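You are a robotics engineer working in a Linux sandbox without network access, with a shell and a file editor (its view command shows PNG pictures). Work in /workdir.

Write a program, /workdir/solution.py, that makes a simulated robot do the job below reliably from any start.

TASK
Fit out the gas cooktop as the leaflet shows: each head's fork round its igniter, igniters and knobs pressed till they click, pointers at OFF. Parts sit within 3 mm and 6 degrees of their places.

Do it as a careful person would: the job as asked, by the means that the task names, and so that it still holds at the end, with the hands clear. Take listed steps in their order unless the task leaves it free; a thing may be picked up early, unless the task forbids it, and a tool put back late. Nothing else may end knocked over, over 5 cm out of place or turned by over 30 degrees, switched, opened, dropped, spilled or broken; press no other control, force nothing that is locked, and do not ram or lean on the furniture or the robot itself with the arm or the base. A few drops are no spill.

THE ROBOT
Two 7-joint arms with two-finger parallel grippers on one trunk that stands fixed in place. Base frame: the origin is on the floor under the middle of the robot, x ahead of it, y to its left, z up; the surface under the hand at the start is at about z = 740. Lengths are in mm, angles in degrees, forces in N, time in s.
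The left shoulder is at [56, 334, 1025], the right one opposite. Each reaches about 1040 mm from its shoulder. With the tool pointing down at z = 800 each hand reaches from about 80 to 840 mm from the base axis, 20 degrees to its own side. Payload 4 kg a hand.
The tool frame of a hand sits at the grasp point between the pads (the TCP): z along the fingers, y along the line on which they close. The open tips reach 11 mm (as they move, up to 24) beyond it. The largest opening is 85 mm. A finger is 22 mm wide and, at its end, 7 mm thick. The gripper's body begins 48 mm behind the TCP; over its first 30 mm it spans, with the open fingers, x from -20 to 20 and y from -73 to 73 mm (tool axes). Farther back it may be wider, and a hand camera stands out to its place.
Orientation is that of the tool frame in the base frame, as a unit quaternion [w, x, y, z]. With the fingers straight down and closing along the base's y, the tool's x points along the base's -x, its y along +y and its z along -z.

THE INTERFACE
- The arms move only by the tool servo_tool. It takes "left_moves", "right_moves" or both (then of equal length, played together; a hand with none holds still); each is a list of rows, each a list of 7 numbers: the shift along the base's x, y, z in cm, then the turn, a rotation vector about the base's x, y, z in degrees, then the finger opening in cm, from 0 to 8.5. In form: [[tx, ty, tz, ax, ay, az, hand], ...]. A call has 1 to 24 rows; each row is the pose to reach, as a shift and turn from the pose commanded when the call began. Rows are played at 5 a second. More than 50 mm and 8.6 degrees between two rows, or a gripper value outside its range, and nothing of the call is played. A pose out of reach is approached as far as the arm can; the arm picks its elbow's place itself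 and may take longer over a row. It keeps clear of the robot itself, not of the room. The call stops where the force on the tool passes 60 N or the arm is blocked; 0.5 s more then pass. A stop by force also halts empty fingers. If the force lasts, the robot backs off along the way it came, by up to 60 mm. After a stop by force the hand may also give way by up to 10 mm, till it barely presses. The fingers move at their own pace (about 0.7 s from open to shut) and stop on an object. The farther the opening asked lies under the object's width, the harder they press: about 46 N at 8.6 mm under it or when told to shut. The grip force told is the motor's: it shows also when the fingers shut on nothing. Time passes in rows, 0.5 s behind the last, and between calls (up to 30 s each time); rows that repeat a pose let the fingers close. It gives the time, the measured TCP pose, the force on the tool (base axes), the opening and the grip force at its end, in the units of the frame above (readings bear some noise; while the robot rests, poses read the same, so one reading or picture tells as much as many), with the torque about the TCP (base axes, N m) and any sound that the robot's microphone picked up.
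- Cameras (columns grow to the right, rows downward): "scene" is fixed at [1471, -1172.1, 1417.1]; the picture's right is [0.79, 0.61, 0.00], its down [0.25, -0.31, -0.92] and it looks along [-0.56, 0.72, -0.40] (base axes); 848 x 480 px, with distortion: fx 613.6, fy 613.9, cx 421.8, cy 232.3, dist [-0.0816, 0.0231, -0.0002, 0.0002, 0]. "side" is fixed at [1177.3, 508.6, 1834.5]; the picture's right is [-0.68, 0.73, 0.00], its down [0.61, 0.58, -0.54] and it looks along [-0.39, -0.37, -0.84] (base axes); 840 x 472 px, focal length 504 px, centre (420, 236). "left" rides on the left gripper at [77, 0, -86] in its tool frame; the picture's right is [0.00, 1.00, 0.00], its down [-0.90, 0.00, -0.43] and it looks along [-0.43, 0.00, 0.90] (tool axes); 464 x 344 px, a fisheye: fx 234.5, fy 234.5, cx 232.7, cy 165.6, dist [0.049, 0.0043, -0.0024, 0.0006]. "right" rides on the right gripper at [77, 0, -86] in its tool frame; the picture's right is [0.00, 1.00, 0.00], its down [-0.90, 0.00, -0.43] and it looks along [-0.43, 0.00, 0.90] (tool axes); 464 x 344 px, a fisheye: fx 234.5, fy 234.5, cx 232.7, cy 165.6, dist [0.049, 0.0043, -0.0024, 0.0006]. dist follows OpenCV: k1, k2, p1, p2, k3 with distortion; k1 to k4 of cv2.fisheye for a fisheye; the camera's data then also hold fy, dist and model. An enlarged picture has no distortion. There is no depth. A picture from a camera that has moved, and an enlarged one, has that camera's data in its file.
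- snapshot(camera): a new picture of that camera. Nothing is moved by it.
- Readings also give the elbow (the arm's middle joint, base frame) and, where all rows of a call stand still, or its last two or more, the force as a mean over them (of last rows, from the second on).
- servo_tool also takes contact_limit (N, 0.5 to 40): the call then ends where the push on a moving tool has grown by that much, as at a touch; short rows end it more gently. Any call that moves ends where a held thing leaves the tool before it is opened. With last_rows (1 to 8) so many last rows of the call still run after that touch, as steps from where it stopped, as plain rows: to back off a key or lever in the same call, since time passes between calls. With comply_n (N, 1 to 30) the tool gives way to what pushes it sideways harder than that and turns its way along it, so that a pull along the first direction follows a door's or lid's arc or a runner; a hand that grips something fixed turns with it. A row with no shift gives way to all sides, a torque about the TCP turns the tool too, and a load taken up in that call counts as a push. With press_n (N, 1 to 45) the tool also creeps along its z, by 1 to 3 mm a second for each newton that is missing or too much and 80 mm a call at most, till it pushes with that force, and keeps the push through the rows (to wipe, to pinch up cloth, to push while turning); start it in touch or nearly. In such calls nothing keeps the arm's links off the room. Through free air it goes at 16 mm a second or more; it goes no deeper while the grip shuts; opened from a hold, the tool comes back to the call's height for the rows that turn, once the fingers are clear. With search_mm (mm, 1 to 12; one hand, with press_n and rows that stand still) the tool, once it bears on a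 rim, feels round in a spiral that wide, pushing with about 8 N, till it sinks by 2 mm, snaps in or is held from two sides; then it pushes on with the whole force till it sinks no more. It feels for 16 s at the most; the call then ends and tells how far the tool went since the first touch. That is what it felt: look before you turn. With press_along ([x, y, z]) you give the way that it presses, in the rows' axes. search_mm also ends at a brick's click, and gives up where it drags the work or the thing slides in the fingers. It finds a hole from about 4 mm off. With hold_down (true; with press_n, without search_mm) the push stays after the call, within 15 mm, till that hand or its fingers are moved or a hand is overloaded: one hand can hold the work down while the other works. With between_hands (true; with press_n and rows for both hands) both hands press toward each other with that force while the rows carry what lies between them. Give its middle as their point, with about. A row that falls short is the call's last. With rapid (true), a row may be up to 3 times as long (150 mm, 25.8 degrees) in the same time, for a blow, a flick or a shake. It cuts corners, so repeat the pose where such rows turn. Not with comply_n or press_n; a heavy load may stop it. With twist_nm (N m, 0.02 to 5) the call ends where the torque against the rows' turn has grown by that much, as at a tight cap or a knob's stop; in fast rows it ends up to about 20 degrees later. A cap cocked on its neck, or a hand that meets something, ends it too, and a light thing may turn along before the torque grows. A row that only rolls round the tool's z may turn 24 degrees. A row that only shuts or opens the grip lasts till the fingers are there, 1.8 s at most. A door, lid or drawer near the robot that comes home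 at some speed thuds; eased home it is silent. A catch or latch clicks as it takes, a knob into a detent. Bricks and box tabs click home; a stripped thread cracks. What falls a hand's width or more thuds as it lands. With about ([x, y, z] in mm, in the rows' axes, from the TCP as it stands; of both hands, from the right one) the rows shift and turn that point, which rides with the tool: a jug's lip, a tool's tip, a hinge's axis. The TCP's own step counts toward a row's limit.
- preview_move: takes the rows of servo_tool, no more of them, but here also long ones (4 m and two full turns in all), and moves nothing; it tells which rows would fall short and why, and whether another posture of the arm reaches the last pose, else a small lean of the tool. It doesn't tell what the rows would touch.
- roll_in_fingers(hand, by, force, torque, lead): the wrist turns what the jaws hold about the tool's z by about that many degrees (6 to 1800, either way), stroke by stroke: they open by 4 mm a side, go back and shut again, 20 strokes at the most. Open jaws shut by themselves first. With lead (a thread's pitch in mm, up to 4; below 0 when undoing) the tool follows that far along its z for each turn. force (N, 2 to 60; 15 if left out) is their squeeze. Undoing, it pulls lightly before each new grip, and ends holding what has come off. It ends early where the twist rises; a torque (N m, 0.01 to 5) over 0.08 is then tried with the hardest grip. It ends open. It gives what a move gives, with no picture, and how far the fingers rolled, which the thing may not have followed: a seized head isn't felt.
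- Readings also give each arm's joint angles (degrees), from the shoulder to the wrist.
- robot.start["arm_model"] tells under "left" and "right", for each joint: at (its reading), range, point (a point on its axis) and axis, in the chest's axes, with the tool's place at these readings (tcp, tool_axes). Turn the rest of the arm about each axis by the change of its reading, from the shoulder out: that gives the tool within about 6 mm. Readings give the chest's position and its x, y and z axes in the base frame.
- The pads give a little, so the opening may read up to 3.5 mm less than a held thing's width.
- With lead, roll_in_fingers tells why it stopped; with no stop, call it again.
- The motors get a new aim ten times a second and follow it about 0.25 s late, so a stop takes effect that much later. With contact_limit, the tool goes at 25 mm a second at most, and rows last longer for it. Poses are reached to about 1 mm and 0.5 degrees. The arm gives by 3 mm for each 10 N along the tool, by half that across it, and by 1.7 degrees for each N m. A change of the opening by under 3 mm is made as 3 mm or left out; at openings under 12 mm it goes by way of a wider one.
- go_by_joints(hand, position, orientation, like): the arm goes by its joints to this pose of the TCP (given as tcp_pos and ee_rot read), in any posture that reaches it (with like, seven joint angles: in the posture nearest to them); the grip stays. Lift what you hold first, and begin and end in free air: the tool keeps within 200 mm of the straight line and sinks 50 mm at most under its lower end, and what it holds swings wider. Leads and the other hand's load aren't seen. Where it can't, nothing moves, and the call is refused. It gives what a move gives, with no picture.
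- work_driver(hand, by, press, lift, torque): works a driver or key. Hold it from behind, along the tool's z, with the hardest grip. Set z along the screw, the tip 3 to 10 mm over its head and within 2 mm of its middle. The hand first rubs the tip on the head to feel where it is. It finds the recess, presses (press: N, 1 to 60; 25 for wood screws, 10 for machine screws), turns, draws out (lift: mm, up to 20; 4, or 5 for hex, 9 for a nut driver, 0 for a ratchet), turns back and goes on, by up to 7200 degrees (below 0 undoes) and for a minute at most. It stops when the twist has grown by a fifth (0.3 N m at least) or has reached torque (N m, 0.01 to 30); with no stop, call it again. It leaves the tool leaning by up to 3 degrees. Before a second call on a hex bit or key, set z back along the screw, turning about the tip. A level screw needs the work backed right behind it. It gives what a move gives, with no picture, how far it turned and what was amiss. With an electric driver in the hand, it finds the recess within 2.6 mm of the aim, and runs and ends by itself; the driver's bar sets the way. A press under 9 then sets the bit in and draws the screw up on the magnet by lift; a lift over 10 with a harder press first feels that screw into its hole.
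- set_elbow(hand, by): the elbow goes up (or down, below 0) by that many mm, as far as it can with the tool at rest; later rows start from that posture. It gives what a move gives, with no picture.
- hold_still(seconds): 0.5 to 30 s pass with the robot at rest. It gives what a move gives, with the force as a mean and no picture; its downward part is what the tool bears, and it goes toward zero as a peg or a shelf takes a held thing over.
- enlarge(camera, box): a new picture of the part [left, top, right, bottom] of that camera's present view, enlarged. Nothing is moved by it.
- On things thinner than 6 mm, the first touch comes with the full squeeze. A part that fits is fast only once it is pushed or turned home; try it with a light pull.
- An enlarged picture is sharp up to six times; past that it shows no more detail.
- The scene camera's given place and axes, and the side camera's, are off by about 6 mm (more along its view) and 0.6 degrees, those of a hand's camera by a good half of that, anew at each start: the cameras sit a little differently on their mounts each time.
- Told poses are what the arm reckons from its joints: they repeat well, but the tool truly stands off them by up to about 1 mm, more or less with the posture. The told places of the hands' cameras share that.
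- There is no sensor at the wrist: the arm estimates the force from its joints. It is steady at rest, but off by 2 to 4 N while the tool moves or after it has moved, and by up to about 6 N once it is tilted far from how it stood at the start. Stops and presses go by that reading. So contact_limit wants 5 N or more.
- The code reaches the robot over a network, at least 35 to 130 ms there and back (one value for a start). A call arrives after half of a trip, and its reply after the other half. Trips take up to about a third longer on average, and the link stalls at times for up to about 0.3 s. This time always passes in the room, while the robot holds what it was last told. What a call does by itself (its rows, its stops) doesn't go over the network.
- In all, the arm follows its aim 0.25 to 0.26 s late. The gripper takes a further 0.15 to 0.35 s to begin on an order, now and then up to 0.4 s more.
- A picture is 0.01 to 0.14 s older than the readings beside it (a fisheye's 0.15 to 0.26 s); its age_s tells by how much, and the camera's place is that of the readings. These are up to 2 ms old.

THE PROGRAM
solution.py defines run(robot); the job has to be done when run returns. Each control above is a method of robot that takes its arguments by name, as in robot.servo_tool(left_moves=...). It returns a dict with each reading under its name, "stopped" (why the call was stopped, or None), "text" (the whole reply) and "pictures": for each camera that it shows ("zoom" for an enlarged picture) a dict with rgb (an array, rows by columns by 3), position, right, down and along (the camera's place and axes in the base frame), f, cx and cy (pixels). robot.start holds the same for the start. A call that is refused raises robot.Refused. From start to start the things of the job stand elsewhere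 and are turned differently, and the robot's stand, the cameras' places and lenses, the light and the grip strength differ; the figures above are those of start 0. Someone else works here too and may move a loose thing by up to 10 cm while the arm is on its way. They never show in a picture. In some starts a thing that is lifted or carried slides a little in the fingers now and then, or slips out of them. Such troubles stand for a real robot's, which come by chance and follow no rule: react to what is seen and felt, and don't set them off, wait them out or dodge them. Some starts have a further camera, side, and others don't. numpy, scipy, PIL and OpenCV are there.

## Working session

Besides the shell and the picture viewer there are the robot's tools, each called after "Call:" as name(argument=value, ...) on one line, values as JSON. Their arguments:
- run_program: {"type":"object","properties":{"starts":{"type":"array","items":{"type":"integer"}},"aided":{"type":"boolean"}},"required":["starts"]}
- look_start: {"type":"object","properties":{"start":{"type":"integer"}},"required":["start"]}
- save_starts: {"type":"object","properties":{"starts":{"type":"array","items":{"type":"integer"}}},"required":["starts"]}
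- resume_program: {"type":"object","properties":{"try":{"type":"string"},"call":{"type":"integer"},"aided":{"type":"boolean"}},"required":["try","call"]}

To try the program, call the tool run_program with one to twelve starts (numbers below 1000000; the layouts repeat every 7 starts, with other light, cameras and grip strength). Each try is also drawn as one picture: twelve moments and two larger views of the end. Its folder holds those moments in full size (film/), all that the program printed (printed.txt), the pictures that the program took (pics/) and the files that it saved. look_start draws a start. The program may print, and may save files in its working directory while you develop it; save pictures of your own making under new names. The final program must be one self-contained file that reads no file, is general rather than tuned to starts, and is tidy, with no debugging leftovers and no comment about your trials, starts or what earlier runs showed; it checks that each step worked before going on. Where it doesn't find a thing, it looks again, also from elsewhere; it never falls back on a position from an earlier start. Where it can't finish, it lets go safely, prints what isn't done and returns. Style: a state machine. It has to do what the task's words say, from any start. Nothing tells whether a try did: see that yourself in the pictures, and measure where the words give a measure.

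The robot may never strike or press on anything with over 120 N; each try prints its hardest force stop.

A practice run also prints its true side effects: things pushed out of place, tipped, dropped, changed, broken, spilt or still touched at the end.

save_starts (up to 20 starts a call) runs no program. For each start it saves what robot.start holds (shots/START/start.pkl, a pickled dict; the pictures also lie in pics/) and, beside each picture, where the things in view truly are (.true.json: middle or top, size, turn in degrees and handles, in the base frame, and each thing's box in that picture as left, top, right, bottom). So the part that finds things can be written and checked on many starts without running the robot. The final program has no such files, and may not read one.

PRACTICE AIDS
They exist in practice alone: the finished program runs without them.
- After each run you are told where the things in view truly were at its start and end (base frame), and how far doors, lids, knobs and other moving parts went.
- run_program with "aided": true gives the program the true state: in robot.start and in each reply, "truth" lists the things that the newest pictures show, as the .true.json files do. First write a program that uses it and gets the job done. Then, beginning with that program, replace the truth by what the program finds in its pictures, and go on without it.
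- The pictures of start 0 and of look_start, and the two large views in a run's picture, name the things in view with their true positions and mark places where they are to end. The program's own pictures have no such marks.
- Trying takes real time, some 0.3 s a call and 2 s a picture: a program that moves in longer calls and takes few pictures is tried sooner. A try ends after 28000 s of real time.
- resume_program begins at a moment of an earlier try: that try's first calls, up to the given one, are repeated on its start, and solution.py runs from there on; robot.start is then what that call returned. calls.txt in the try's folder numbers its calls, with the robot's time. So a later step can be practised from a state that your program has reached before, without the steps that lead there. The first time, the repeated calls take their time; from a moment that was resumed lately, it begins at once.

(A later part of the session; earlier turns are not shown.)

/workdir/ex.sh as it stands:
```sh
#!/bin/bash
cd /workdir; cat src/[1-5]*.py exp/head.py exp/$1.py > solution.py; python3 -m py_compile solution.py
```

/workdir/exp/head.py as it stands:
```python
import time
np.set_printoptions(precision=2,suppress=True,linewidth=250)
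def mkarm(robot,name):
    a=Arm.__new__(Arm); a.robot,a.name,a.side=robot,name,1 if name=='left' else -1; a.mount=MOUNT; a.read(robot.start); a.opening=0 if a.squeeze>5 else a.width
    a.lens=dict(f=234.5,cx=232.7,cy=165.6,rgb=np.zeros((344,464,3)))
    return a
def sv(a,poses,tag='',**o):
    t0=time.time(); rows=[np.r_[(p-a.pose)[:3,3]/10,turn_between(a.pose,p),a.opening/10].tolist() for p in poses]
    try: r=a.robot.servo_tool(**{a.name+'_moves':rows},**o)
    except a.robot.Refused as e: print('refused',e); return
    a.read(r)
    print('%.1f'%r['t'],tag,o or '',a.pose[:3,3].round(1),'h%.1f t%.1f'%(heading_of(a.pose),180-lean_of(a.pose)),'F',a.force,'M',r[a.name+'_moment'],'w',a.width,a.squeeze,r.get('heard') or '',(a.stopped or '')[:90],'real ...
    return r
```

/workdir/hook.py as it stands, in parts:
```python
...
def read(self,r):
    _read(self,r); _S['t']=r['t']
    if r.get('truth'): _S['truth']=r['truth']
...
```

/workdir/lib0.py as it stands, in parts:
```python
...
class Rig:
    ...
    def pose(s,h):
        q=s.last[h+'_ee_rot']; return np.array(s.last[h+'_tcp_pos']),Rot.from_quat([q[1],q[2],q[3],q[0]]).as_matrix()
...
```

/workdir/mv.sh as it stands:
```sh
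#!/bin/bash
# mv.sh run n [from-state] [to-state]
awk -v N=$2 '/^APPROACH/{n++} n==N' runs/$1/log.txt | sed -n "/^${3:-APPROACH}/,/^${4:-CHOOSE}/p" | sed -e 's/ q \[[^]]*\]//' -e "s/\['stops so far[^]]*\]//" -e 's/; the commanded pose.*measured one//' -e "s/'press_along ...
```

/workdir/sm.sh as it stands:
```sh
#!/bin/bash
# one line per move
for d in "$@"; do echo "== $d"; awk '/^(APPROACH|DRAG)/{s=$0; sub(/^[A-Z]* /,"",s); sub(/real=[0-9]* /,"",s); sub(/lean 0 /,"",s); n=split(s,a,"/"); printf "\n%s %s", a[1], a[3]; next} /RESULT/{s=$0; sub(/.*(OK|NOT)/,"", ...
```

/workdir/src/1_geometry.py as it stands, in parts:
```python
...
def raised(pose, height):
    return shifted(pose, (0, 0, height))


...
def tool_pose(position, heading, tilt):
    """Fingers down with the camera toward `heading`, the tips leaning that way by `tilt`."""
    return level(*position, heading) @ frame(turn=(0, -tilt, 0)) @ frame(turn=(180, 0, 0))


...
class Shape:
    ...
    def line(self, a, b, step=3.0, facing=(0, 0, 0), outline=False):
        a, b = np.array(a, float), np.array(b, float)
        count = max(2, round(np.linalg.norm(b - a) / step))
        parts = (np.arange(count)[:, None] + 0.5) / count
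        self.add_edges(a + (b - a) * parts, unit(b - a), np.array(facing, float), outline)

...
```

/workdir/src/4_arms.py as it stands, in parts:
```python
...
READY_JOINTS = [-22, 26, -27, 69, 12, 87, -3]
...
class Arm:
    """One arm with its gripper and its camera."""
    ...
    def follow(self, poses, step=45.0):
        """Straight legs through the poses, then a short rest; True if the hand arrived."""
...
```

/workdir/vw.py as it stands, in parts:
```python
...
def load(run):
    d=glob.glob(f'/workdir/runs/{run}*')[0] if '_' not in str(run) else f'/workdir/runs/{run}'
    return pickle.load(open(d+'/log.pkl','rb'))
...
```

```bash
cd /workdir && ./mv.sh 015_start29 2 | head -20; echo; ./mv.sh 015_start29 4 | head; echo; ./mv.sh 015_start32 3 | head; echo ----33; W=220 ./mv.sh 015_start33 2 | head -60
```

```text
APPROACH t=114 real=151 medium igniter / igniter / left lean 0 cost 0.1
 #84 117.1 l n9 [736.3 274. 846. ] h-25 t10 err [0.7 0. 0.8] 0.2 F [-0.3 0.6 1.4] w 21.6 0.1 
 fit76 igniter v[53] q0.93 [737.7 276.8 742.4 90. 0. ] 
CHOOSE_MOVE t=117 real=153

APPROACH t=148 real=180 large igniter / igniter / left lean 0 cost 0.2
 #108 151.6 l n14 [780.5 272.5 846.7] h-25 t15 err [ 0.3 -1. 1.4] 0.2 F [-4.4 -0.6 2. ] w 22.0 0.1 
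 fit83 igniter v[61] q0.90 [782.9 276.5 742. 90. 0. ] 
CHOOSE_MOVE t=152 real=182

APPROACH t=129 real=162 small igniter / igniter / left lean 0 cost 0.0
 #99 132.9 l n17 [782.3 271.3 846.4] h-5 t10 err [ 0.4 -0.7 0.4] 0.5 F [ 1.8 0.1 -1.2] w 22.0 0.1 
 fit78 igniter v[55] q0.93 [782.8 275.6 742.9 90. 0. ] 
CHOOSE_MOVE t=133 real=165
----33
APPROACH t=103 real=142 large igniter / igniter / left lean 0 cost 0.0
 #79 106.6 l n12 [738.2 272.8 848.3] h-5 t10 err [0.3 0.7 0.7] 0.2 F [0.6 0.5 0.1] w 22.0 0.0 ['hardest press of base, trunk or arm so far: 64 N', 'stops so far: 1']
 fit69 igniter v[48] q0.88 [739. 274.5 744.1 90. 0. ] 
GRASP t=107 real=144
 #81 108.4 l n5 [736.1 275.3 816.4] h-5 t10 err [-0.2 0.5 -0. ] 0.3 F [ 0.4 -0.7 0.8] w 22.0 0.1 ['hardest press of base, trunk or arm so far: 64 N', 'stops so far: 1']
 #82 109.8 l n4 [736.1 274.8 806.4] h-5 t10 err [-0.2 0. -0. ] 0.2 F [ 0.7 -0.3 0.6] w 22.0 0.1 ['hardest press of base, trunk or arm so far: 64 N', 'stops so far: 1']
 #83 111.8 l n7 {cl: 8} [736.7 274.6 780.9] h-5 t10 err [ 0.4 -0.2 0.8] 0.2 F [ 1.2 -0.6 1.5] w 22.0 0.2 ['hardest press of base, trunk or arm so far: 64 N', 'stops so far: 1']
 #84 113.0 l n1 [736.7 274.8 781.2] h-5 t10 err [0. 0.2 0.3] 0.5 F [ 0.8 -0.9 2.1] w 12.5 42.2 ['hardest press of base, trunk or arm so far: 64 N', 'stops so far: 1']
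 #85 115.1 l n8 [736.5 275. 799.3] h-5 t10 err [ 0.2 0.2 -0.8] 0.1 F [1. 0.4 0.3] w 12.5 42.9 ['hardest press of base, trunk or arm so far: 64 N', 'stops so far: 1']
 fit70 igniter v[49] q0.98 [739.9 274.3 764.9 90.5 0.5] 
 held True [-0.06 -0.71 2.5 -0.5 -0.19 0.28]
CARRY t=115 real=150
 #87 119.0 l n23 [616.5 28.8 854.7] h-28 t10 err [ 64.3 130.7 -4.2] 12.8 F [ 1.3 -0.1 1.2] w 12.5 42.6 ['hardest press of base, trunk or arm so far: 64 N', 'stops so far: 1']
 #88 119.8 l n10 [616.6 29.2 855.1] h-28 t10 err [ 64.4 131.1 -3.8] 12.8 F [1.7 0.1 1.1] w 12.5 42.9 ['hardest press of base, trunk or arm so far: 64 N', 'stops so far: 1']
 fit71 igniter v[50] q0.93 [619.5 27.3 821.2 67.1 0.1] 
 held True [-0. -0.76 2.79 -0.37 -0.34 0.29]
PUT_BACK t=120 real=155
 #90 124.0 l n17 [737.4 272.5 795.8] h-5 t10 err [0.1 0.2 1. ] 0.2 F [ 0.4 -0.1 0. ] w 12.5 43.0 ['hardest press of base, trunk or arm so far: 64 N', 'stops so far: 1']
 #91 125.7 l n9 {cl: 8} [736.8 272. 789. ] h-5 t10 err [-0.5 -0.3 15.2] 0.2 F [0.7 0.4 1.7] w 12.5 42.8 stopped in row 6 (left hand): the force on the tool changed by as much as was asked; the commanded pose now lies on 
 #92 126.8 l n1 [736.9 271.9 789. ] h-5 t10 err [ 0.1 -0.1 0. ] 0.0 F [0.9 0.2 1.3] w 22.0 0.1 ['hardest press of base, trunk or arm so far: 64 N', 'stops so far: 1']
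 #93 128.6 l n6 [737. 272.6 858.6] h-5 t10 err [ 0.1 0.7 -0.4] 0.0 F [ 0.6 -0.5 0.6] w 22.0 0.0 ['hardest press of base, trunk or arm so far: 64 N', 'stops so far: 1']
 FORGET igniter [740. 272. 742. 90. 0.]
HUNT t=129 real=161
 #94 131.0 l n7 [703.5 271.5 980.9] h0 t12 err [ 0.4 -0.4 0.2] 0.4 F [ 1.6 -0.6 0.3] w 85.2 0.0 ['hardest press of base, trunk or arm so far: 64 N', 'stops so far: 1']
 #96 133.2 l n7 [589.2 272.3 951.4] h-0 t24 err [-0.1 0.4 0.8] 0.4 F [ 1.2 -0.8 1.9] w 85.2 0.0 ['hardest press of base, trunk or arm so far: 64 N', 'stops so far: 1']
 fit72 igniter v[52] q0.53 [785.9 274.2 741.7 90. 0. ] 
 fit73 igniter v[53] q0.70 [787.8 274.3 742.5 90. 0. ] 
 fit74 flame ring v[52] q0.85 [691. 396.4 739.5 90. 0. ] 
 fit75 medium cap v[52] q0.51 [610.9 287.4 741.3 90. 0. ] 
 fit76 medium cap v[54] q1.00 [611.1 287.7 740. 90. 0. ] 
 fit77 small cap v[52] q0.75 [500.6 276.1 740.8 90. 0. ] 
 fit78 knob v[52] q0.79 [773. 342.5 740.9 85.2 0. ] 
 fit79 knob v[52] q0.80 [783.7 403.2 740.8 70.3 0. ] 
 #100 157.8 l n8 [675. 318.4 850.5] h0 t0 err [-0.1 0.3 0.4] 0.3 F [ 0.3 -0.8 0.9] w 85.2 0.0 ['hardest press of base, trunk or arm so far: 64 N', 'stops so far: 1']
 #102 160.3 l n9 [639.2 300.9 826.1] h-25 t12 err [-0.1 0.4 1.1] 0.5 F [ 1.4 -0.6 1.2] w 85.2 0.0 ['hardest press of base, trunk or arm so far: 64 N', 'stops so far: 1']
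 #104 163.7 l n13 [639.4 336.3 825.6] h24 t12 err [0.1 0.6 0.6] 0.5 F [0.7 0.1 0.9] w 85.2 0.1 ['hardest press of base, trunk or arm so far: 64 N', 'stops so far: 1']
 INSPECT0 igniter [740. 318. 746.] v [55, 56, 57] True [740.8 335.5 745.8 -2.2 88.4] 
HUNT t=164 real=210
CHOOSE_MOVE t=164 real=210
```

```bash
cd /workdir && ./sm.sh 015_start32 | head -14; ./sm.sh 015_start34 | head -9; cat vw.py | head -60
```

```text
== 015_start32

t=62 medium igniter left cost 0.0 OK click [-0.1 -0.2 1.3 0. 0. ]
t=97 large igniter left cost 0.0 OK click [ 0.3 0.5 0.5 -0. 0. ]
t=129 small igniter left cost 0.0
t=133 small igniter left cost 0.0 OK click [-0.1 0. 1.1 0.2 0. ]
t=160 large head right cost 0.3 OK [ 0.2 0.4 -0.2 0.5 0. ]
t=193 medium head right cost 0.4 OK [-0.6 0.2 -0.1 -0.6 0. ]
t=223 small head right cost 3.2 OK [ 0. -0.5 -0.3 -0.3 0. ]
t=254 flame ring left cost 1.4 OK [-0.1 -0.7 1.8 0. 0. ]
t=288 medium cap left cost 1.0 OK [-0.1 -0.2 -0.5 -0. 0. ]
t=315 small cap left cost 1.4 PUT_BACK FORGET(small) insp+
t=371 small cap left cost 1.2 probe OK [1.5 0.7 0.3 0. 0. ]
t=421 large cap right cost 1.5 OK [-0. -0.1 -0.8 -0. 0. ]
== 015_start34

t=65 medium igniter left cost 0.0 OK click [-0.1 0.5 0.2 -0. 0. ]
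t=102 large igniter left cost 0.0 OK click [-0.2 -0.1 0.8 0.1 0. ]
t=136 small igniter left cost 0.0 OK click [ 0.2 0. -0.3 -0. 0. ]
t=168 large head right cost 0.0 PUT_BACK FORGET(large) insp+
t=228 large head right lean 2 cost 0.4 probe OK [-0.2 0.7 -0.2 1.2 0. ]
t=291 medium head right cost 0.2 probe OK [-0.6 0.4 -0.1 0.7 0. ]
t=346 relay right cost 7.0 OK [ 0.3 -0.3 -1.1 -0.4 0. ]
exec(open('/workdir/dev.py').read().replace('[1-3]','[1-6]'))
SH={s.name:s for s in [COOKTOP,RACK,LEAFLET,IGNITER,FLAME_RING,KNOB,GRATE,WOK_RING,*HEADS.values(),*CAPS.values()]}
def load(run):
    d=glob.glob(f'/workdir/runs/{run}*')[0] if '_' not in str(run) else f'/workdir/runs/{run}'
    return pickle.load(open(d+'/log.pkl','rb'))
def view(L,i):
    p=L['pics'][i]; v=View(dict(p,rgb=cv2.imdecode(p['jpg'],1)[...,::-1].copy()),p['camera'],Thing(hand_shape(p['w']),p['tool'])); v.id=i; v.tool=p['tool']; return v
def showfit(L,k,n=480):
    f=L['fits'][k]; t=Thing(SH[f['name']],f['after']); o=[Thing(SH[a],b) for a,b in f['others']]; out=[]
    for i in f['views']:
        v=view(L,i); im=overlay(v,[t],o,k=n/max(v.rgb.shape),window=.6); cv2.putText(im,'fit%d v%d %s q%.2f'%(k,i,f['name'],f['q']),(4,14),0,.5,(255,255,0)); out.append(im)
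    return out
if __name__=='__main__':
    L=load(sys.argv[1]); ims=[]
    for a in sys.argv[2:]:
        if a[0]=='v': im=(view(L,int(a[1:])).rgb*255).astype(np.uint8); cv2.putText(im,a,(4,14),0,.5,(255,255,0)); ims.append(im)
        else: ims+=showfit(L,int(a))
    mont(ims,'v/a.png',min(4,len(ims)))
```

```bash
cd /workdir && grep -n -m3 "hardest press" runs/015_start33/log.txt | cut -c1-400; grep -c "hardest press" runs/015_start*/log.txt; grep -E "^   #" runs/015_start33/log.txt | sed -n 1,32p | cut -c1-330
```

```text
7:   #11 16.1 l n2  [ 451.9  311.8 1184.3] h-154 t10 err [-0.2  0.3  0.4] 0.1 F [0.1 0.1 0.4] w 85.2 0.1 q [ 75.  36. 105. 113.]   ['hardest press of base, trunk or arm so far: 64 N', 'stops so far: 1']
8:   #13 23.3 l n30  [ 599.8   89.9 1039.7] h-20 t10 err [-0.2 -0.1 -0.3] 0.2 F [0.2 0.2 0.7] w 85.2 0.0 q [ 66.  38.  80. -26.]   ['hardest press of base, trunk or arm so far: 64 N', 'stops so far: 1']
9:   #15 26.8 l n14  [ 539.9  430.2 1060.8] h-0 t10 err [-0.1  0.2  0.8] 0.3 F [ 0.7 -0.5  0.8] w 85.2 0.0 q [85. 27. 73. -8.]   ['hardest press of base, trunk or arm so far: 64 N', 'stops so far: 1']
runs/015_start28/log.txt:0
runs/015_start29/log.txt:0
runs/015_start30/log.txt:0
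runs/015_start31/log.txt:0
runs/015_start32/log.txt:0
runs/015_start33/log.txt:202
runs/015_start34/log.txt:0
   #11 16.1 l n2  [ 451.9  311.8 1184.3] h-154 t10 err [-0.2  0.3  0.4] 0.1 F [0.1 0.1 0.4] w 85.2 0.1 q [ 75.  36. 105. 113.]   ['hardest press of base, trunk or arm so far: 64 N', 'stops so far: 1']
   #13 23.3 l n30  [ 599.8   89.9 1039.7] h-20 t10 err [-0.2 -0.1 -0.3] 0.2 F [0.2 0.2 0.7] w 85.2 0.0 q [ 66.  38.  80. -26.]   ['hardest press of base, trunk or arm so far: 64 N', 'stops so far: 1']
   #15 26.8 l n14  [ 539.9  430.2 1060.8] h-0 t10 err [-0.1  0.2  0.8] 0.3 F [ 0.7 -0.5  0.8] w 85.2 0.0 q [85. 27. 73. -8.]   ['hardest press of base, trunk or arm so far: 64 N', 'stops so far: 1']
   #16 30.2 r n14  [ 600.5  -90.4 1039.5] h20 t10 err [ 0.5 -0.4 -0.5] 0.5 F [ 0.8 -2.   1.1] w 85.2 0.1 q [ 64.  23.  76. -19.]   ['hardest press of base, trunk or arm so far: 64 N', 'stops so far: 1']
   #18 36.9 r n14  [ 541.3 -430.2 1060.3] h0 t9 err [ 1.3 -0.2 -0.7] 0.6 F [ 1.  -0.2  0.2] w 85.2 0.0 q [81. 11. 71.  3.]   ['hardest press of base, trunk or arm so far: 64 N', 'stops so far: 1']
   #30 45.0 r n9  [ 720.4 -429.9 1060.7] h-0 t20 err [ 0.4  0.1 -0.3] 0.3 F [-0.8 -2.  -0.1] w 85.2 0.1 q [56. 19. 69. -1.]   ['hardest press of base, trunk or arm so far: 64 N', 'stops so far: 1']
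   #34 52.3 l n4  [ 539.9  430.2 1060.8] h0 t10 err [-0.1  0.2 -0.2] 0.2 F [ 0.  -0.3  0.9] w 85.2 0.1 q [85. 27. 73. -9.]   ['hardest press of base, trunk or arm so far: 64 N', 'stops so far: 1']
   #49 63.2 l n9  [ 720.2  430.  1061.9] h0 t20 err [0.2 0.  0.9] 0.5 F [0.1 0.9 2.2] w 85.2 0.0 q [ 56.  40.  75. -10.]   ['hardest press of base, trunk or arm so far: 64 N', 'stops so far: 1']
   #55 71.9 l n12  [691.9 272.4 848.7] h-5 t10 err [-0.2  0.3  1.1] 0.4 F [0.8 0.9 1.6] w 21.5 0.0 q [ 74.  46.  59. -28.]   ['hardest press of base, trunk or arm so far: 64 N', 'stops so far: 1']
   #57 73.6 l n5  [691.3 274.9 817.3] h-5 t10 err [-0.3  0.4  0.9] 0.2 F [ 1.2 -0.8  1.2] w 21.5 0.0 q [ 76.  48.  56. -29.]   ['hardest press of base, trunk or arm so far: 64 N', 'stops so far: 1']
   #58 75.0 l n4  [691.7 274.3 806.3] h-5 t10 err [ 0.1 -0.2 -0.1] 0.2 F [-0.1 -0.2 -0.1] w 21.5 0.1 q [ 76.  49.  55. -30.]   ['hardest press of base, trunk or arm so far: 64 N', 'stops so far: 1']
   #59 77.0 l n7 {'contact_limit': 8} [692.1 275.  781. ] h-5 t10 err [0.5 0.5 0.9] 0.2 F [-0.6 -0.3  4.2] w 21.5 0.1 q [ 77.  51.  52. -31.]   ['hardest press of base, trunk or arm so far: 64 N', 'stops so far: 1']
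   #60 78.6 l n1  [692.1 275.1 781.2] h-5 t10 err [0.  0.1 0.2] 0.1 F [-0.6 -0.4  4.5] w 12.5 42.6 q [ 77.  51.  52. -31.]   ['hardest press of base, trunk or arm so far: 64 N', 'stops so far: 1']
   #61 80.8 l n8  [691.2 274.7 799. ] h-5 t10 err [-0.4  0.2 -1.1] 0.1 F [1.2 0.1 0.4] w 12.5 43.0 q [ 76.  48.  53. -29.]   ['hardest press of base, trunk or arm so far: 64 N', 'stops so far: 1']
   #63 84.7 l n16  [520.5 103.7 860. ] h-26 t9 err [-0.3  0.1  0.5] 0.5 F [0.3 0.7 0.1] w 12.5 42.5 q [100.  48.  50. -39.]   ['hardest press of base, trunk or arm so far: 64 N', 'stops so far: 1']
   #67 86.8 l n5  [540.1  94.4 860.3] h-26 t10 err [0.2 0.1 0.7] 0.1 F [-0.3 -0.2  0.6] w 12.5 42.6 q [ 96.  48.  52. -37.]   ['hardest press of base, trunk or arm so far: 64 N', 'stops so far: 1']
   #68 88.4 l n5  [539.7  94.4 841.5] h-26 t10 err [-0.2  0.1 -0.1] 0.4 F [0.6 0.2 0.5] w 12.5 42.6 q [ 97.  50.  50. -38.]   ['hardest press of base, trunk or arm so far: 64 N', 'stops so far: 1']
   #69 89.8 l n4  [540.2  94.4 833.1] h-26 t10 err [ 0.3  0.1 -0.5] 0.2 F [-0.3 -0.9  0.3] w 12.5 42.4 q [ 98.  51.  48. -40.]   ['hardest press of base, trunk or arm so far: 64 N', 'stops so far: 1']
   #71 91.7 l n7 {'contact_limit': 8} [540.4  94.5 827.3] h-26 t10 err [0.5 0.2 8.2] 0.4 F [ 0.2 -0.6  0.2] w 12.5 43.4 q [ 98.  51.  47. -40.]  stopped in row 6 (left hand): the force on the tool changed by as much as was asked; the commanded pose now lies on the row's line, as far along as the tool got ['hardest press of base,
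   #72 94.0 l n8 {'press_n': 8, 'press_along': [0, 0, -1], 'comply_n': 2} [539.7  94.9 823. ] h-26 t9 err [-0.7  0.4 -4.3] 0.4 F [ 0.3 -0.6  1.1] w 12.5 42.4 q [ 98.  52.  47. -40.]   ['hardest press of base, trunk or arm so far: 64 N', 'stops so far: 1']
   #73 95.6 l n5 {'press_n': 3, 'press_along': [0, 0, -1], 'comply_n': 2} [539.7  94.8 822.9] h-26 t9 err [ 0.  -0.1 -0.1] 0.1 F [ 0.3 -0.6  3.4] w 12.5 42.8 q [ 98.  52.  47. -40.]   ['hardest press of base, trunk or arm so far: 64 N', 'stops so far: 1']
   #74 97.8 l n8 {'press_n': 23.54, 'press_along': [0, 0, -1], 'comply_n': 2} [539.5  94.8 821.4] h-26 t10 err [-0.2  0.  -1.5] 0.4 F [-1.7  1.3 22.9] w 12.5 42.3 q [ 99.  52.  46. -40.] snap  ['hardest press of base, trunk or arm so far: 64 N', 'stops so far: 1']
   #75 99.3 l n5 {'press_n': 3, 'press_along': [0, 0, -1], 'comply_n': 2} [539.7  94.8 821.5] h-26 t9 err [0.2 0.  0.1] 0.5 F [ 2.  -2.7  3.1] w 12.5 42.6 q [ 98.  52.  47. -40.]   ['hardest press of base, trunk or arm so far: 64 N', 'stops so far: 1']
   #76 100.7 l n1  [538.9  95.5 819.5] h-26 t9 err [-0.8  0.7 -2. ] 0.0 F [0.2 0.2 1.1] w 22.0 0.0 q [ 98.  52.  47. -40.]   ['hardest press of base, trunk or arm so far: 64 N', 'stops so far: 1']
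   #77 102.9 l n8  [538.8  95.5 890. ] h-26 t9 err [-0.1  0.   0.5] 0.0 F [ 0.3 -0.2 -0.2] w 22.0 0.1 q [ 94.  46.  56. -35.]   ['hardest press of base, trunk or arm so far: 64 N', 'stops so far: 1']
   #79 106.6 l n12  [738.2 272.8 848.3] h-5 t10 err [0.3 0.7 0.7] 0.2 F [0.6 0.5 0.1] w 22.0 0.0 q [ 61.  47.  65. -23.]   ['hardest press of base, trunk or arm so far: 64 N', 'stops so far: 1']
   #81 108.4 l n5  [736.1 275.3 816.4] h-5 t10 err [-0.2  0.5 -0. ] 0.3 F [ 0.4 -0.7  0.8] w 22.0 0.1 q [ 63.  49.  62. -24.]   ['hardest press of base, trunk or arm so far: 64 N', 'stops so far: 1']
   #82 109.8 l n4  [736.1 274.8 806.4] h-5 t10 err [-0.2  0.  -0. ] 0.2 F [ 0.7 -0.3  0.6] w 22.0 0.1 q [ 64.  48.  60. -25.]   ['hardest press of base, trunk or arm so far: 64 N', 'stops so far: 1']
   #83 111.8 l n7 {'contact_limit': 8} [736.7 274.6 780.9] h-5 t10 err [ 0.4 -0.2  0.8] 0.2 F [ 1.2 -0.6  1.5] w 22.0 0.2 q [ 64.  50.  58. -26.]   ['hardest press of base, trunk or arm so far: 64 N', 'stops so far: 1']
   #84 113.0 l n1  [736.7 274.8 781.2] h-5 t10 err [0.  0.2 0.3] 0.5 F [ 0.8 -0.9  2.1] w 12.5 42.2 q [ 64.  50.  58. -25.]   ['hardest press of base, trunk or arm so far: 64 N', 'stops so far: 1']
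   #85 115.1 l n8  [736.5 275.  799.3] h-5 t10 err [ 0.2  0.2 -0.8] 0.1 F [1.  0.4 0.3] w 12.5 42.9 q [ 64.  49.  60. -25.]   ['hardest press of base, trunk or arm so far: 64 N', 'stops so far: 1']
   #87 119.0 l n23  [616.5  28.8 854.7] h-28 t10 err [ 64.3 130.7  -4.2] 12.8 F [ 1.3 -0.1  1.2] w 12.5 42.6 q [ 74.  82.  86. -42.]   ['hardest press of base, trunk or arm so far: 64 N', 'stops so far: 1']
```

```bash
cd /workdir && ls runs/015_start33 runs/015_start33/film; sed -n 1,12p runs/015_start33/calls.txt | cut -c1-250; grep -E "^   #(87|88) " runs/015_start33/log.txt
```

```text
runs/015_start33:
calls.txt
film
film.png
log.pkl
log.txt
pics
printed.txt
solution.py

runs/015_start33/film:
00_0s.png
01_27s.png
02_50s.png
03_77s.png
04_101s.png
05_119s.png
06_174s.png
07_213s.png
08_266s.png
09_331s.png
10_389s.png
11_466s.png
1 4.2 s go_by_joints
2 5.3 s hold_still
3 5.3 s enlarge
4 5.5 s enlarge
5 13.5 s go_by_joints
6 14.6 s hold_still
7 14.7 s enlarge
8 14.8 s enlarge
9 15.0 s enlarge
10 15.1 s enlarge
11 16.1 s servo_tool
12 21.5 s servo_tool
   #87 119.0 l n23  [616.5  28.8 854.7] h-28 t10 err [ 64.3 130.7  -4.2] 12.8 F [ 1.3 -0.1  1.2] w 12.5 42.6 q [ 74.  82.  86. -42.]   ['hardest press of base, trunk or arm so far: 64 N', 'stops so far: 1']
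   #88 119.8 l n10  [616.6  29.2 855.1] h-28 t10 err [ 64.4 131.1  -3.8] 12.8 F [1.7 0.1 1.1] w 12.5 42.9 q [ 74.  82.  86. -42.]   ['hardest press of base, trunk or arm so far: 64 N', 'stops so far: 1']
```

View /workdir/runs/015_start33/film.png

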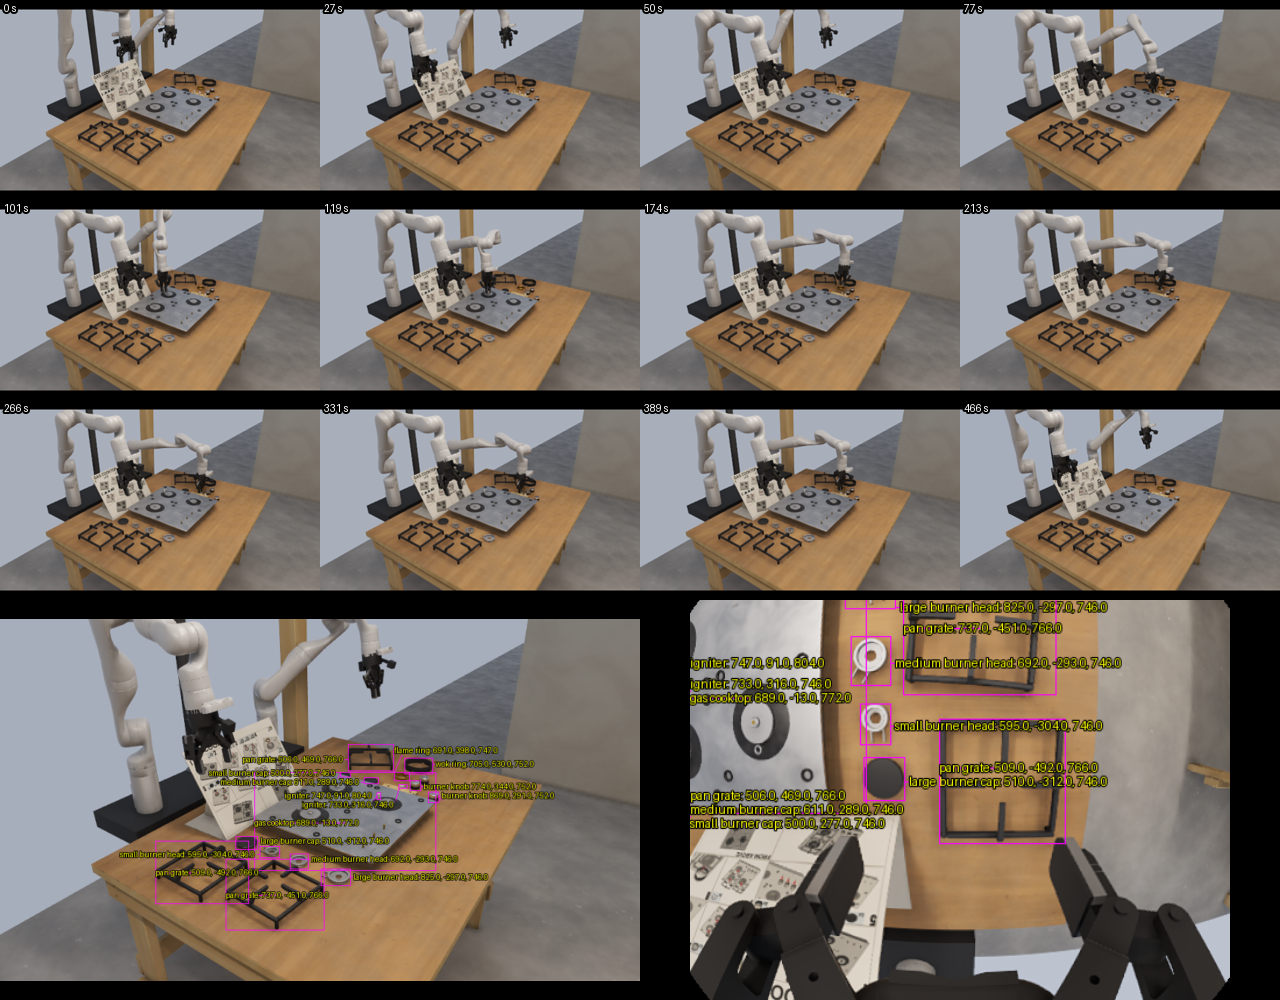

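```bash
cd /workdir && python3 - <<'E'
import cv2,numpy as np
a=[cv2.imread('runs/015_start33/film/'+f) for f in ('00_0s.png','01_27s.png')]+[cv2.imread('runs/015_start34/film/'+f) for f in sorted(__import__('os').listdir('runs/015_start34/film'))[:2]]
print([x.shape for x in a])
cv2.imwrite('v/a.png',np.vstack([np.hstack(a[:2]),np.hstack(a[2:])]))
E
for s in 28 29 30 31 32 33 34; do sed -n 1,6p runs/015_start$s/calls.txt | tr '\n' ';'; echo; done; ls runs/015_start33/pics | head; ls shots
```

```text
[(400, 640, 3), (400, 640, 3), (400, 640, 3), (400, 640, 3)]
1 2.4 s servo_tool;2 11.0 s go_by_joints;3 12.1 s hold_still;4 12.2 s enlarge;5 12.5 s enlarge;6 20.7 s go_by_joints;
1 2.4 s servo_tool;2 11.1 s go_by_joints;3 12.2 s hold_still;4 12.3 s enlarge;5 12.5 s enlarge;6 14.4 s servo_tool;
1 7.8 s go_by_joints;2 8.9 s hold_still;3 8.9 s enlarge;4 9.1 s enlarge;5 16.9 s go_by_joints;6 17.9 s hold_still;
1 9.3 s go_by_joints;2 10.4 s hold_still;3 10.4 s enlarge;4 10.7 s enlarge;5 12.7 s servo_tool;6 20.5 s go_by_joints;
1 2.1 s servo_tool;2 10.1 s go_by_joints;3 11.2 s hold_still;4 11.2 s enlarge;5 11.3 s enlarge;6 13.2 s servo_tool;
1 4.2 s go_by_joints;2 5.3 s hold_still;3 5.3 s enlarge;4 5.5 s enlarge;5 13.5 s go_by_joints;6 14.6 s hold_still;
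1 2.2 s servo_tool;2 10.8 s go_by_joints;3 11.9 s hold_still;4 12.1 s enlarge;5 12.3 s enlarge;6 20.3 s go_by_joints;
000_left.json
000_left.png
000_right.json
000_right.png
000_scene.json
000_scene.png
000_side.json
000_side.png
004_zoom.json
004_zoom.png
0
1
10
11
12
13
2
3
4
5
6
7
8
9
```

View /workdir/v/a.png

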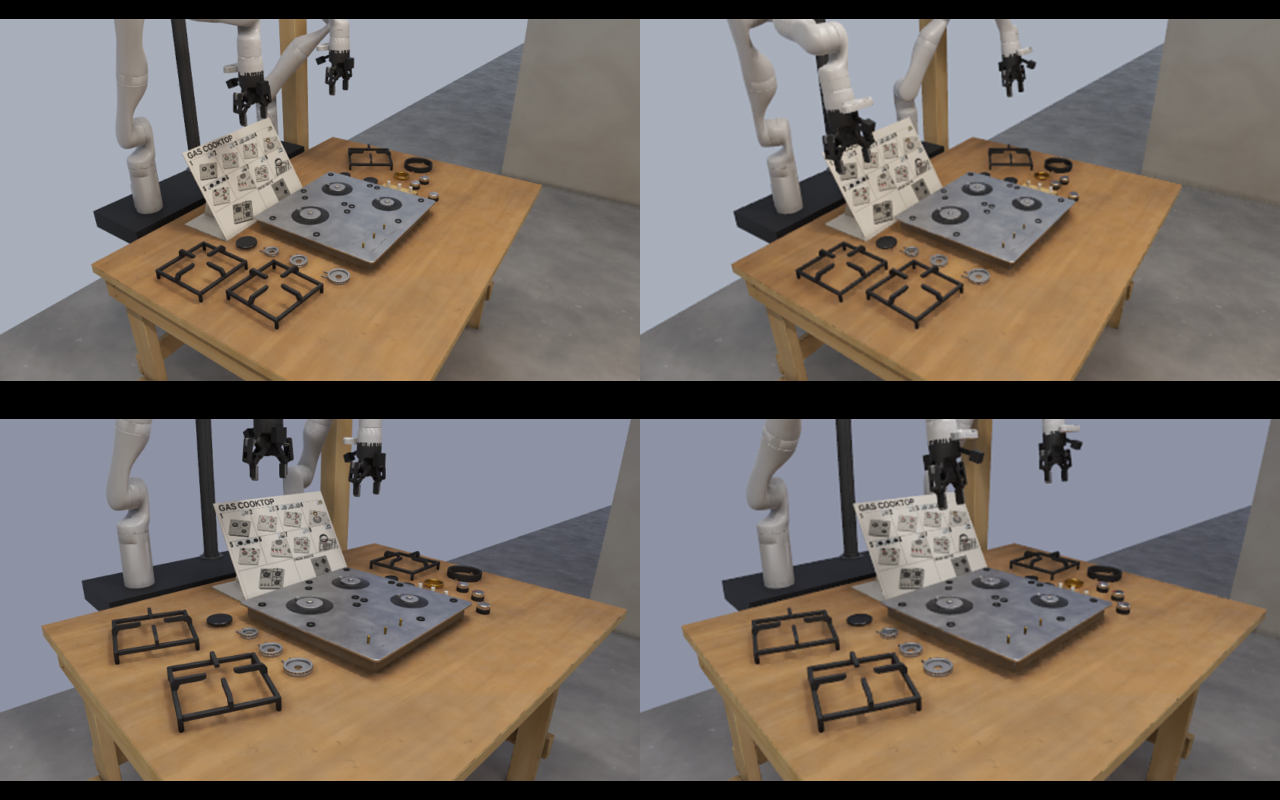

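```bash
cd /workdir && cat > exp/e4.py <<'E'

def run(robot):
    s=robot.start
    for n in ('left','right'): print(n,s[n+'_tcp_pos'],s[n+'_joint angles'],s[n+'_elbow'])
    print(s['chest position'])
    a=Arm(robot,'left'); pose=tool_pose((540,430,1060),0,10)
    if a.pose[2, 3] < pose[2, 3] + 10: a.follow([raised(a.pose, pose[2, 3] + 20 - a.pose[2, 3])])
    x, y, z, w = Rotation.from_matrix(pose[:3, :3]).as_quat().tolist()
    r=robot.go_by_joints(hand='left', position=pose[:3, 3].tolist(),orientation=[w, x, y, z], like=READY_JOINTS)
    print('\n'.join(l for l in r['text'].split('\n') if not l.startswith(('right','chest'))))
    for c in ('scene','side'):
        try: robot.snapshot(camera=c)
        except robot.Refused: pass
E
./ex.sh e4; python3 - <<'E'
import pickle,glob,numpy as np
for k in range(14):
    s=pickle.load(open(f'/workdir/shots/{k}/start.pkl','rb'))
    print(k,np.round(s['left_tcp_pos']),np.round(s['left_joint angles']),np.round(s['left_elbow']),'|',np.round(s['right_tcp_pos']),np.round(s['right_joint angles']),np.round(s['chest position']), 'side' in s['pictures'])
E
```

```text
0 [ 451.  303. 1085.] [-46.  30. -82.  85.  30.  90. 145.] [ 195.  486. 1392.] | [ 431. -160. 1087.] [ -8.  18. -45.  83.  13.  84. 143.] [   0.   -0. 1025.] True
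1 [ 451.  302. 1096.] [-21.  13. -32.  84.   7.  85. 169.] [ 146.  369. 1435.] | [ 434. -150. 1088.] [ -3.  18. -40.  81.  12.  85. 143.] [   0.    0. 1025.] True
2 [ 479.  257. 1042.] [ -9.  19. -25.  87.   8.  76. 162.] [ 190.  356. 1424.] | [ 429. -166. 1069.] [ -9.  18. -45.  86.  13.  81. 143.] [   0.    0. 1025.] True
3 [ 452.  302. 1097.] [-43.  23. -70.  83.  22.  88. 154.] [ 172.  446. 1413.] | [ 507. -196. 1041.] [-13.  30. -49.  78.  22.  82. 144.] [   0.    0. 1025.] True
4 [ 503.  366. 1001.] [  22.   23.   39.   90.  -15.   72. -161.] [ 219.  274. 1410.] | [ 442. -124. 1083.] [  7.  20. -31.  79.  10.  84. 143.] [  -0.    0. 1025.] True
5 [ 462.  286. 1038.] [-40.  30. -72.  90.  29.  81. 145.] [ 210.  469. 1393.] | [ 515. -171. 1003.] [ -7.  32. -45.  80.  23.  77. 142.] [  -0.    0. 1025.] True
6 [ 407.  213. 1092.] [-11.  10. -35.  89.   6.  83. 155.] [ 126.  349. 1440.] | [ 444. -119. 1087.] [  8.  20. -31.  77.  10.  85. 142.] [  -0.   -0. 1025.] True
7 [ 278.  599. 1103.] [ -53.    5.   -2.   91.    0.   84. -129.] [  76.  360. 1444.] | [ 510. -189. 1027.] [-11.  31. -48.  79.  23.  80. 143.] [  -0.   -0. 1025.] True
8 [ 403.  222. 1090.] [-16.   9. -39.  90.   6.  82. 156.] [ 120.  354. 1441.] | [ 438. -139. 1066.] [ -2.  20. -41.  83.  13.  82. 140.] [  -0.   -0. 1025.] True
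9 [ 474.  268. 1081.] [-32.  26. -64.  82.  23.  87. 149.] [ 206.  434. 1406.] | [ 511. -187. 1037.] [-10.  30. -47.  78.  22.  81. 144.] [  -0.    0. 1025.] True
10 [ 461.  288. 1097.] [-38.  24. -66.  82.  22.  88. 153.] [ 184.  437. 1412.] | [ 518. -163. 1035.] [ -6.  32. -45.  75.  22.  82. 142.] [  -0.    0. 1025.] True
11 [ 394.  238. 1102.] [ -42.   36. -102.   90.   35.   97.  123.] [ 229.  502. 1369.] | [ 516. -170. 1010.] [ -6.  31. -42.  79.  21.  77. 143.] [   0.    0. 1025.] True
12 [ 482.  251. 1067.] [ -7.  18. -25.  82.   8.  81. 162.] [ 189.  353. 1425.] | [ 452.  -84. 1044.] [ 17.  23. -23.  79.   9.  79. 140.] [  -0.   -0. 1025.] True
13 [ 279.  602. 1076.] [ -50.    5.    2.   95.   -0.   79. -128.] [  82.  364. 1444.] | [ 529. -123. 1030.] [  3.  34. -39.  70.  20.  83. 141.] [  -0.    0. 1025.] True
```

Call:
run_program(starts=[33])

```text
start 33: the program ran to its end; ended at 4 s after 3 calls; force stops 0; side effects: none; picture: runs/016_start33/film.png
truly, at the start (base frame, mm): gas cooktop middle [689.0, -13.0, 772.0], turned 89.0 degrees; large burner head middle [825.0, -297.0, 746.0], turned 103.0 degrees; large burner cap middle [510.0, -312.0, 746.0], turned 92.0 degrees; pan grate middle [737.0, -451.0, 766.0], turned 86.0 degrees; medium burner head middle [692.0, -293.0, 746.0], turned 59.0 degrees; medium burner cap middle [611.0, 289.0, 746.0], turned 81.0 degrees; pan grate middle [509.0, -492.0, 766.0], turned 90.0 degrees; small burner head middle [595.0, -304.0, 746.0], turned 93.0 degrees; small burner cap middle [500.0, 277.0, 746.0], turned 105.0 degrees; pan grate middle [506.0, 469.0, 766.0], turned 123.0 degrees; flame ring middle [691.0, 398.0, 747.0], turned 102.0 degrees; wok ring middle [705.0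, 530.0, 752.0], turned 90.0 degrees; igniter middle [785.0, 275.0, 763.0], turned 90.0 degrees; burner knob middle [869.0, 291.0, 752.0], turned 89.0 degrees; igniter middle [740.0, 275.0, 763.0], turned 90.0 degrees; burner knob middle [774.0, 344.0, 752.0], turned 84.0 degrees
truly, at the end (base frame, mm): gas cooktop middle [689.0, -13.0, 772.0], turned 89.0 degrees; large burner head middle [825.0, -297.0, 746.0], turned 103.0 degrees; large burner cap middle [510.0, -312.0, 746.0], turned 92.0 degrees; pan grate middle [737.0, -451.0, 766.0], turned 86.0 degrees; medium burner head middle [692.0, -293.0, 746.0], turned 59.0 degrees; medium burner cap middle [611.0, 289.0, 746.0], turned 81.0 degrees; pan grate middle [509.0, -492.0, 766.0], turned 90.0 degrees; small burner head middle [595.0, -304.0, 746.0], turned 93.0 degrees; small burner cap middle [500.0, 277.0, 746.0], turned 105.0 degrees; pan grate middle [506.0, 469.0, 766.0], turned 123.0 degrees; flame ring middle [691.0, 398.0, 747.0], turned 102.0 degrees; wok ring middle [705.0, 530.0, 752.0], turned 90.0 degrees; igniter middle [785.0, 275.0, 763.0], turned 90.0 degrees; burner knob middle [869.0, 291.0, 752.0], turned 89.0 degrees; igniter middle [740.0, 275.0, 763.0], turned 90.0 degrees; burner knob middle [774.0, 344.0, 752.0], turned 84.0 degrees
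left [469.6, 272.8, 1091.9] [137.5, -42.4, 81.3, 83.6, 42.8, 100.5, 130.5] [273.0, 511.1, 1340.0]
right [432.4, -155.9, 1087.6] [-4.6, 17.9, -41.4, 82.0, 11.9, 84.4, 143.5] [185.0, -347.0, 1426.0]
[-0.1, 0.1, 1024.9]
t: 3.5
left_tcp_pos: [451.8, 316.9, 1179.7]
left_ee_rot: [0.105, -0.228, 0.966, -0.054]
left_ft_force: [-0.7, 0.5, 1.2]
left_moment: [-0.01, -0.13, -0.16]
left_gripper_width: 85.2
left_grip_force: 0.1
left_joint angles: [116.0, -35.7, 64.1, 83.7, 40.7, 98.2, 111.1]
left_elbow: [174.1, 541.9, 1370.0]
the left forearm leant on something, up to 21 N
stops so far: 1
stopped (left hand): the arm was blocked (forearm on something outside); the commanded pose is now the measured one
```

```bash
cd /workdir && python3 - <<'E'
import pickle,cv2,numpy as np
ims=[]
for k in (0,1,2,3,5,6):
    s=pickle.load(open(f'/workdir/shots/{k}/start.pkl','rb')); p=s['pictures']['scene']; im=p['rgb'][:240,150:650,::-1].copy(); print(k,np.round(p['position']))
    for x in range(0,500,50): cv2.putText(im,str(x+150),(x,10),0,.3,(0,0,255)); cv2.line(im,(x,12),(x,18),(0,0,255))
    ims.append(im)
a=np.vstack([np.hstack(ims[:3]),np.hstack(ims[3:])])
s=pickle.load(open(f'/workdir/shots/0/start.pkl','rb'))['pictures']['side']['rgb'][...,::-1]; t=cv2.imread('runs/016_start33/pics/002_side.png')
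import os; print(os.listdir('runs/016_start33/pics'))
cv2.imwrite('v/a.png',a)
E
```

```text
0 [ 1471. -1172.  1417.]
1 [ 1639. -1013.  1379.]
2 [1413. -721. 1344.]
3 [1349. -813. 1379.]
5 [1259. -929. 1187.]
6 [ 1588. -1069.  1432.]
['000_scene.png', '003_side.png', '000_left.json', '000_left.png', '002_scene.png', '000_scene.json', '003_side.json', '000_right.png', '002_scene.json', '000_side.json', '000_right.json', '000_side.png'][ WARN:0@0.034] global loadsave.cpp:275 findDecoder imread_('runs/016_start33/pics/002_side.png'): can't open/read file: check file path/integrity
```

View /workdir/v/a.png

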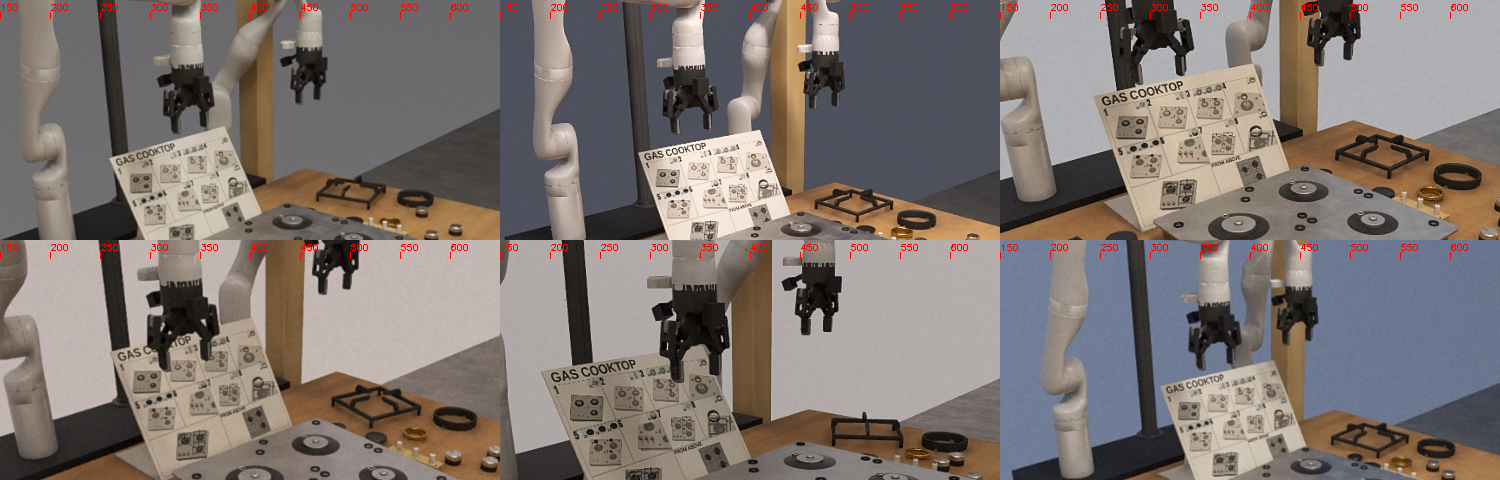

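```bash
cd /workdir && python3 - <<'E'
import pickle,cv2,numpy as np,json
obs={0:(422,150),1:(455,130),2:(466,90),3:(454,80),5:(421,120),6:(454,130)}
obl={0:(391,150),1:(422,130),2:(422,90),3:(415,80),6:(421,130)}
for O in (obs,obl):
    A=[];B=[]
    for k,px in O.items():
        p=pickle.load(open(f'/workdir/shots/{k}/start.pkl','rb'))['pictures']['scene']
        K=np.array([[p['f'],0,p['cx']],[0,p.get('fy',p['f']),p['cy']],[0,0,1]]); u=cv2.undistortPoints(np.float32([[px]]),K,np.array(p.get('dist',[0]*5),float))[0,0]
        d=np.array(p['right'])*u[0]+np.array(p['down'])*u[1]+np.array(p['along']); n=np.array([-d[1],d[0]]); n/=np.linalg.norm(n); A.append(n); B.append(n@p['position'][:2])
    x=np.linalg.lstsq(np.array(A),np.array(B),rcond=None)[0]; print(x,np.array(A)@x-B)
a=[cv2.imread(f'runs/016_start33/pics/{f}') for f in ('000_side.png','003_side.png')]
cv2.imwrite('v/a.png',np.hstack(a)); print(open('runs/016_start33/pics/000_side.json').read())
E
```

```text
[ 35.50974414 655.66262854] [  8.57026695  -7.39326049  -1.16502504  -1.09714053 -15.44764402
  16.51281622]
[128.6533248  385.14438257] [-5.64642191  1.99376301 -4.44686182 -5.67625999 13.74944307]
{"position": [1289.7, -762.0, 2034.5], "right": [0.7383, 0.6745, 0.0], "down": [0.527, -0.5769, -0.624], "along": [-0.4209, 0.4607, -0.7814], "f": 648.4, "cx": 420.0, "cy": 236.0, "age_s": 0.021}
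```

View /workdir/v/a.png

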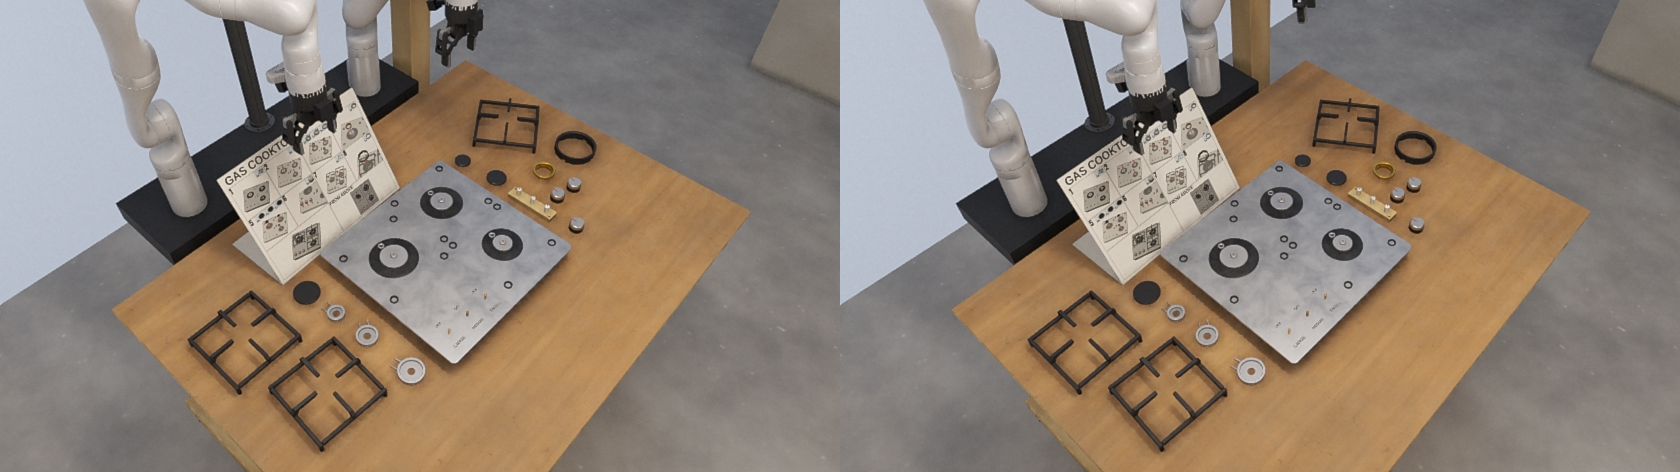

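```bash
cd /workdir && python3 - <<'E'
import pickle,cv2,numpy as np,json
ims=[]
for k in range(14):
    s=pickle.load(open(f'/workdir/shots/{k}/start.pkl','rb'))
    if 'side' not in s['pictures']: continue
    p=s['pictures']['side']; im=p['rgb'][...,::-1].copy(); print(k,np.round(p['position']))
    R=np.array([p['right'],p['down'],p['along']])
    def pr(P): l=R@(np.array(P,float)-p['position']); return tuple(int(v) for v in l[:2]/l[2]*p['f']+[p['cx'],p['cy']])
    for x in (0,100):
        for y in (500,600): cv2.line(im,pr((x,y,600)),pr((x,y,1500)),(0,0,255) if y==500 else (255,0,0),1)
    c=pr((50,550,850)); im=cv2.copyMakeBorder(im,200,200,200,200,0); c=np.clip(c,-50,[890,520]); ims.append(cv2.resize(im[c[1]+50:c[1]+350,c[0]+50:c[0]+350],(300,300)))
while len(ims)%5: ims.append(ims[0]*0)
cv2.imwrite('v/a.png',np.vstack([np.hstack(ims[i:i+5]) for i in range(0,len(ims),5)]))
E
```

```text
0 [1177.  509. 1834.]
1 [1302.  717. 2013.]
2 [1177.  436. 1793.]
3 [1253.  824. 1518.]
4 [ 967.  841. 1667.]
5 [1255. -975. 1871.]
6 [1363.  667. 1568.]
7 [1425. 1411. 1987.]
8 [ 961.  612. 1782.]
9 [1190. -700. 1612.]
10 [1253.  655. 1699.]
11 [1255.  808. 2062.]
12 [1103.  618. 1775.]
13 [1077.  655. 1800.]
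```

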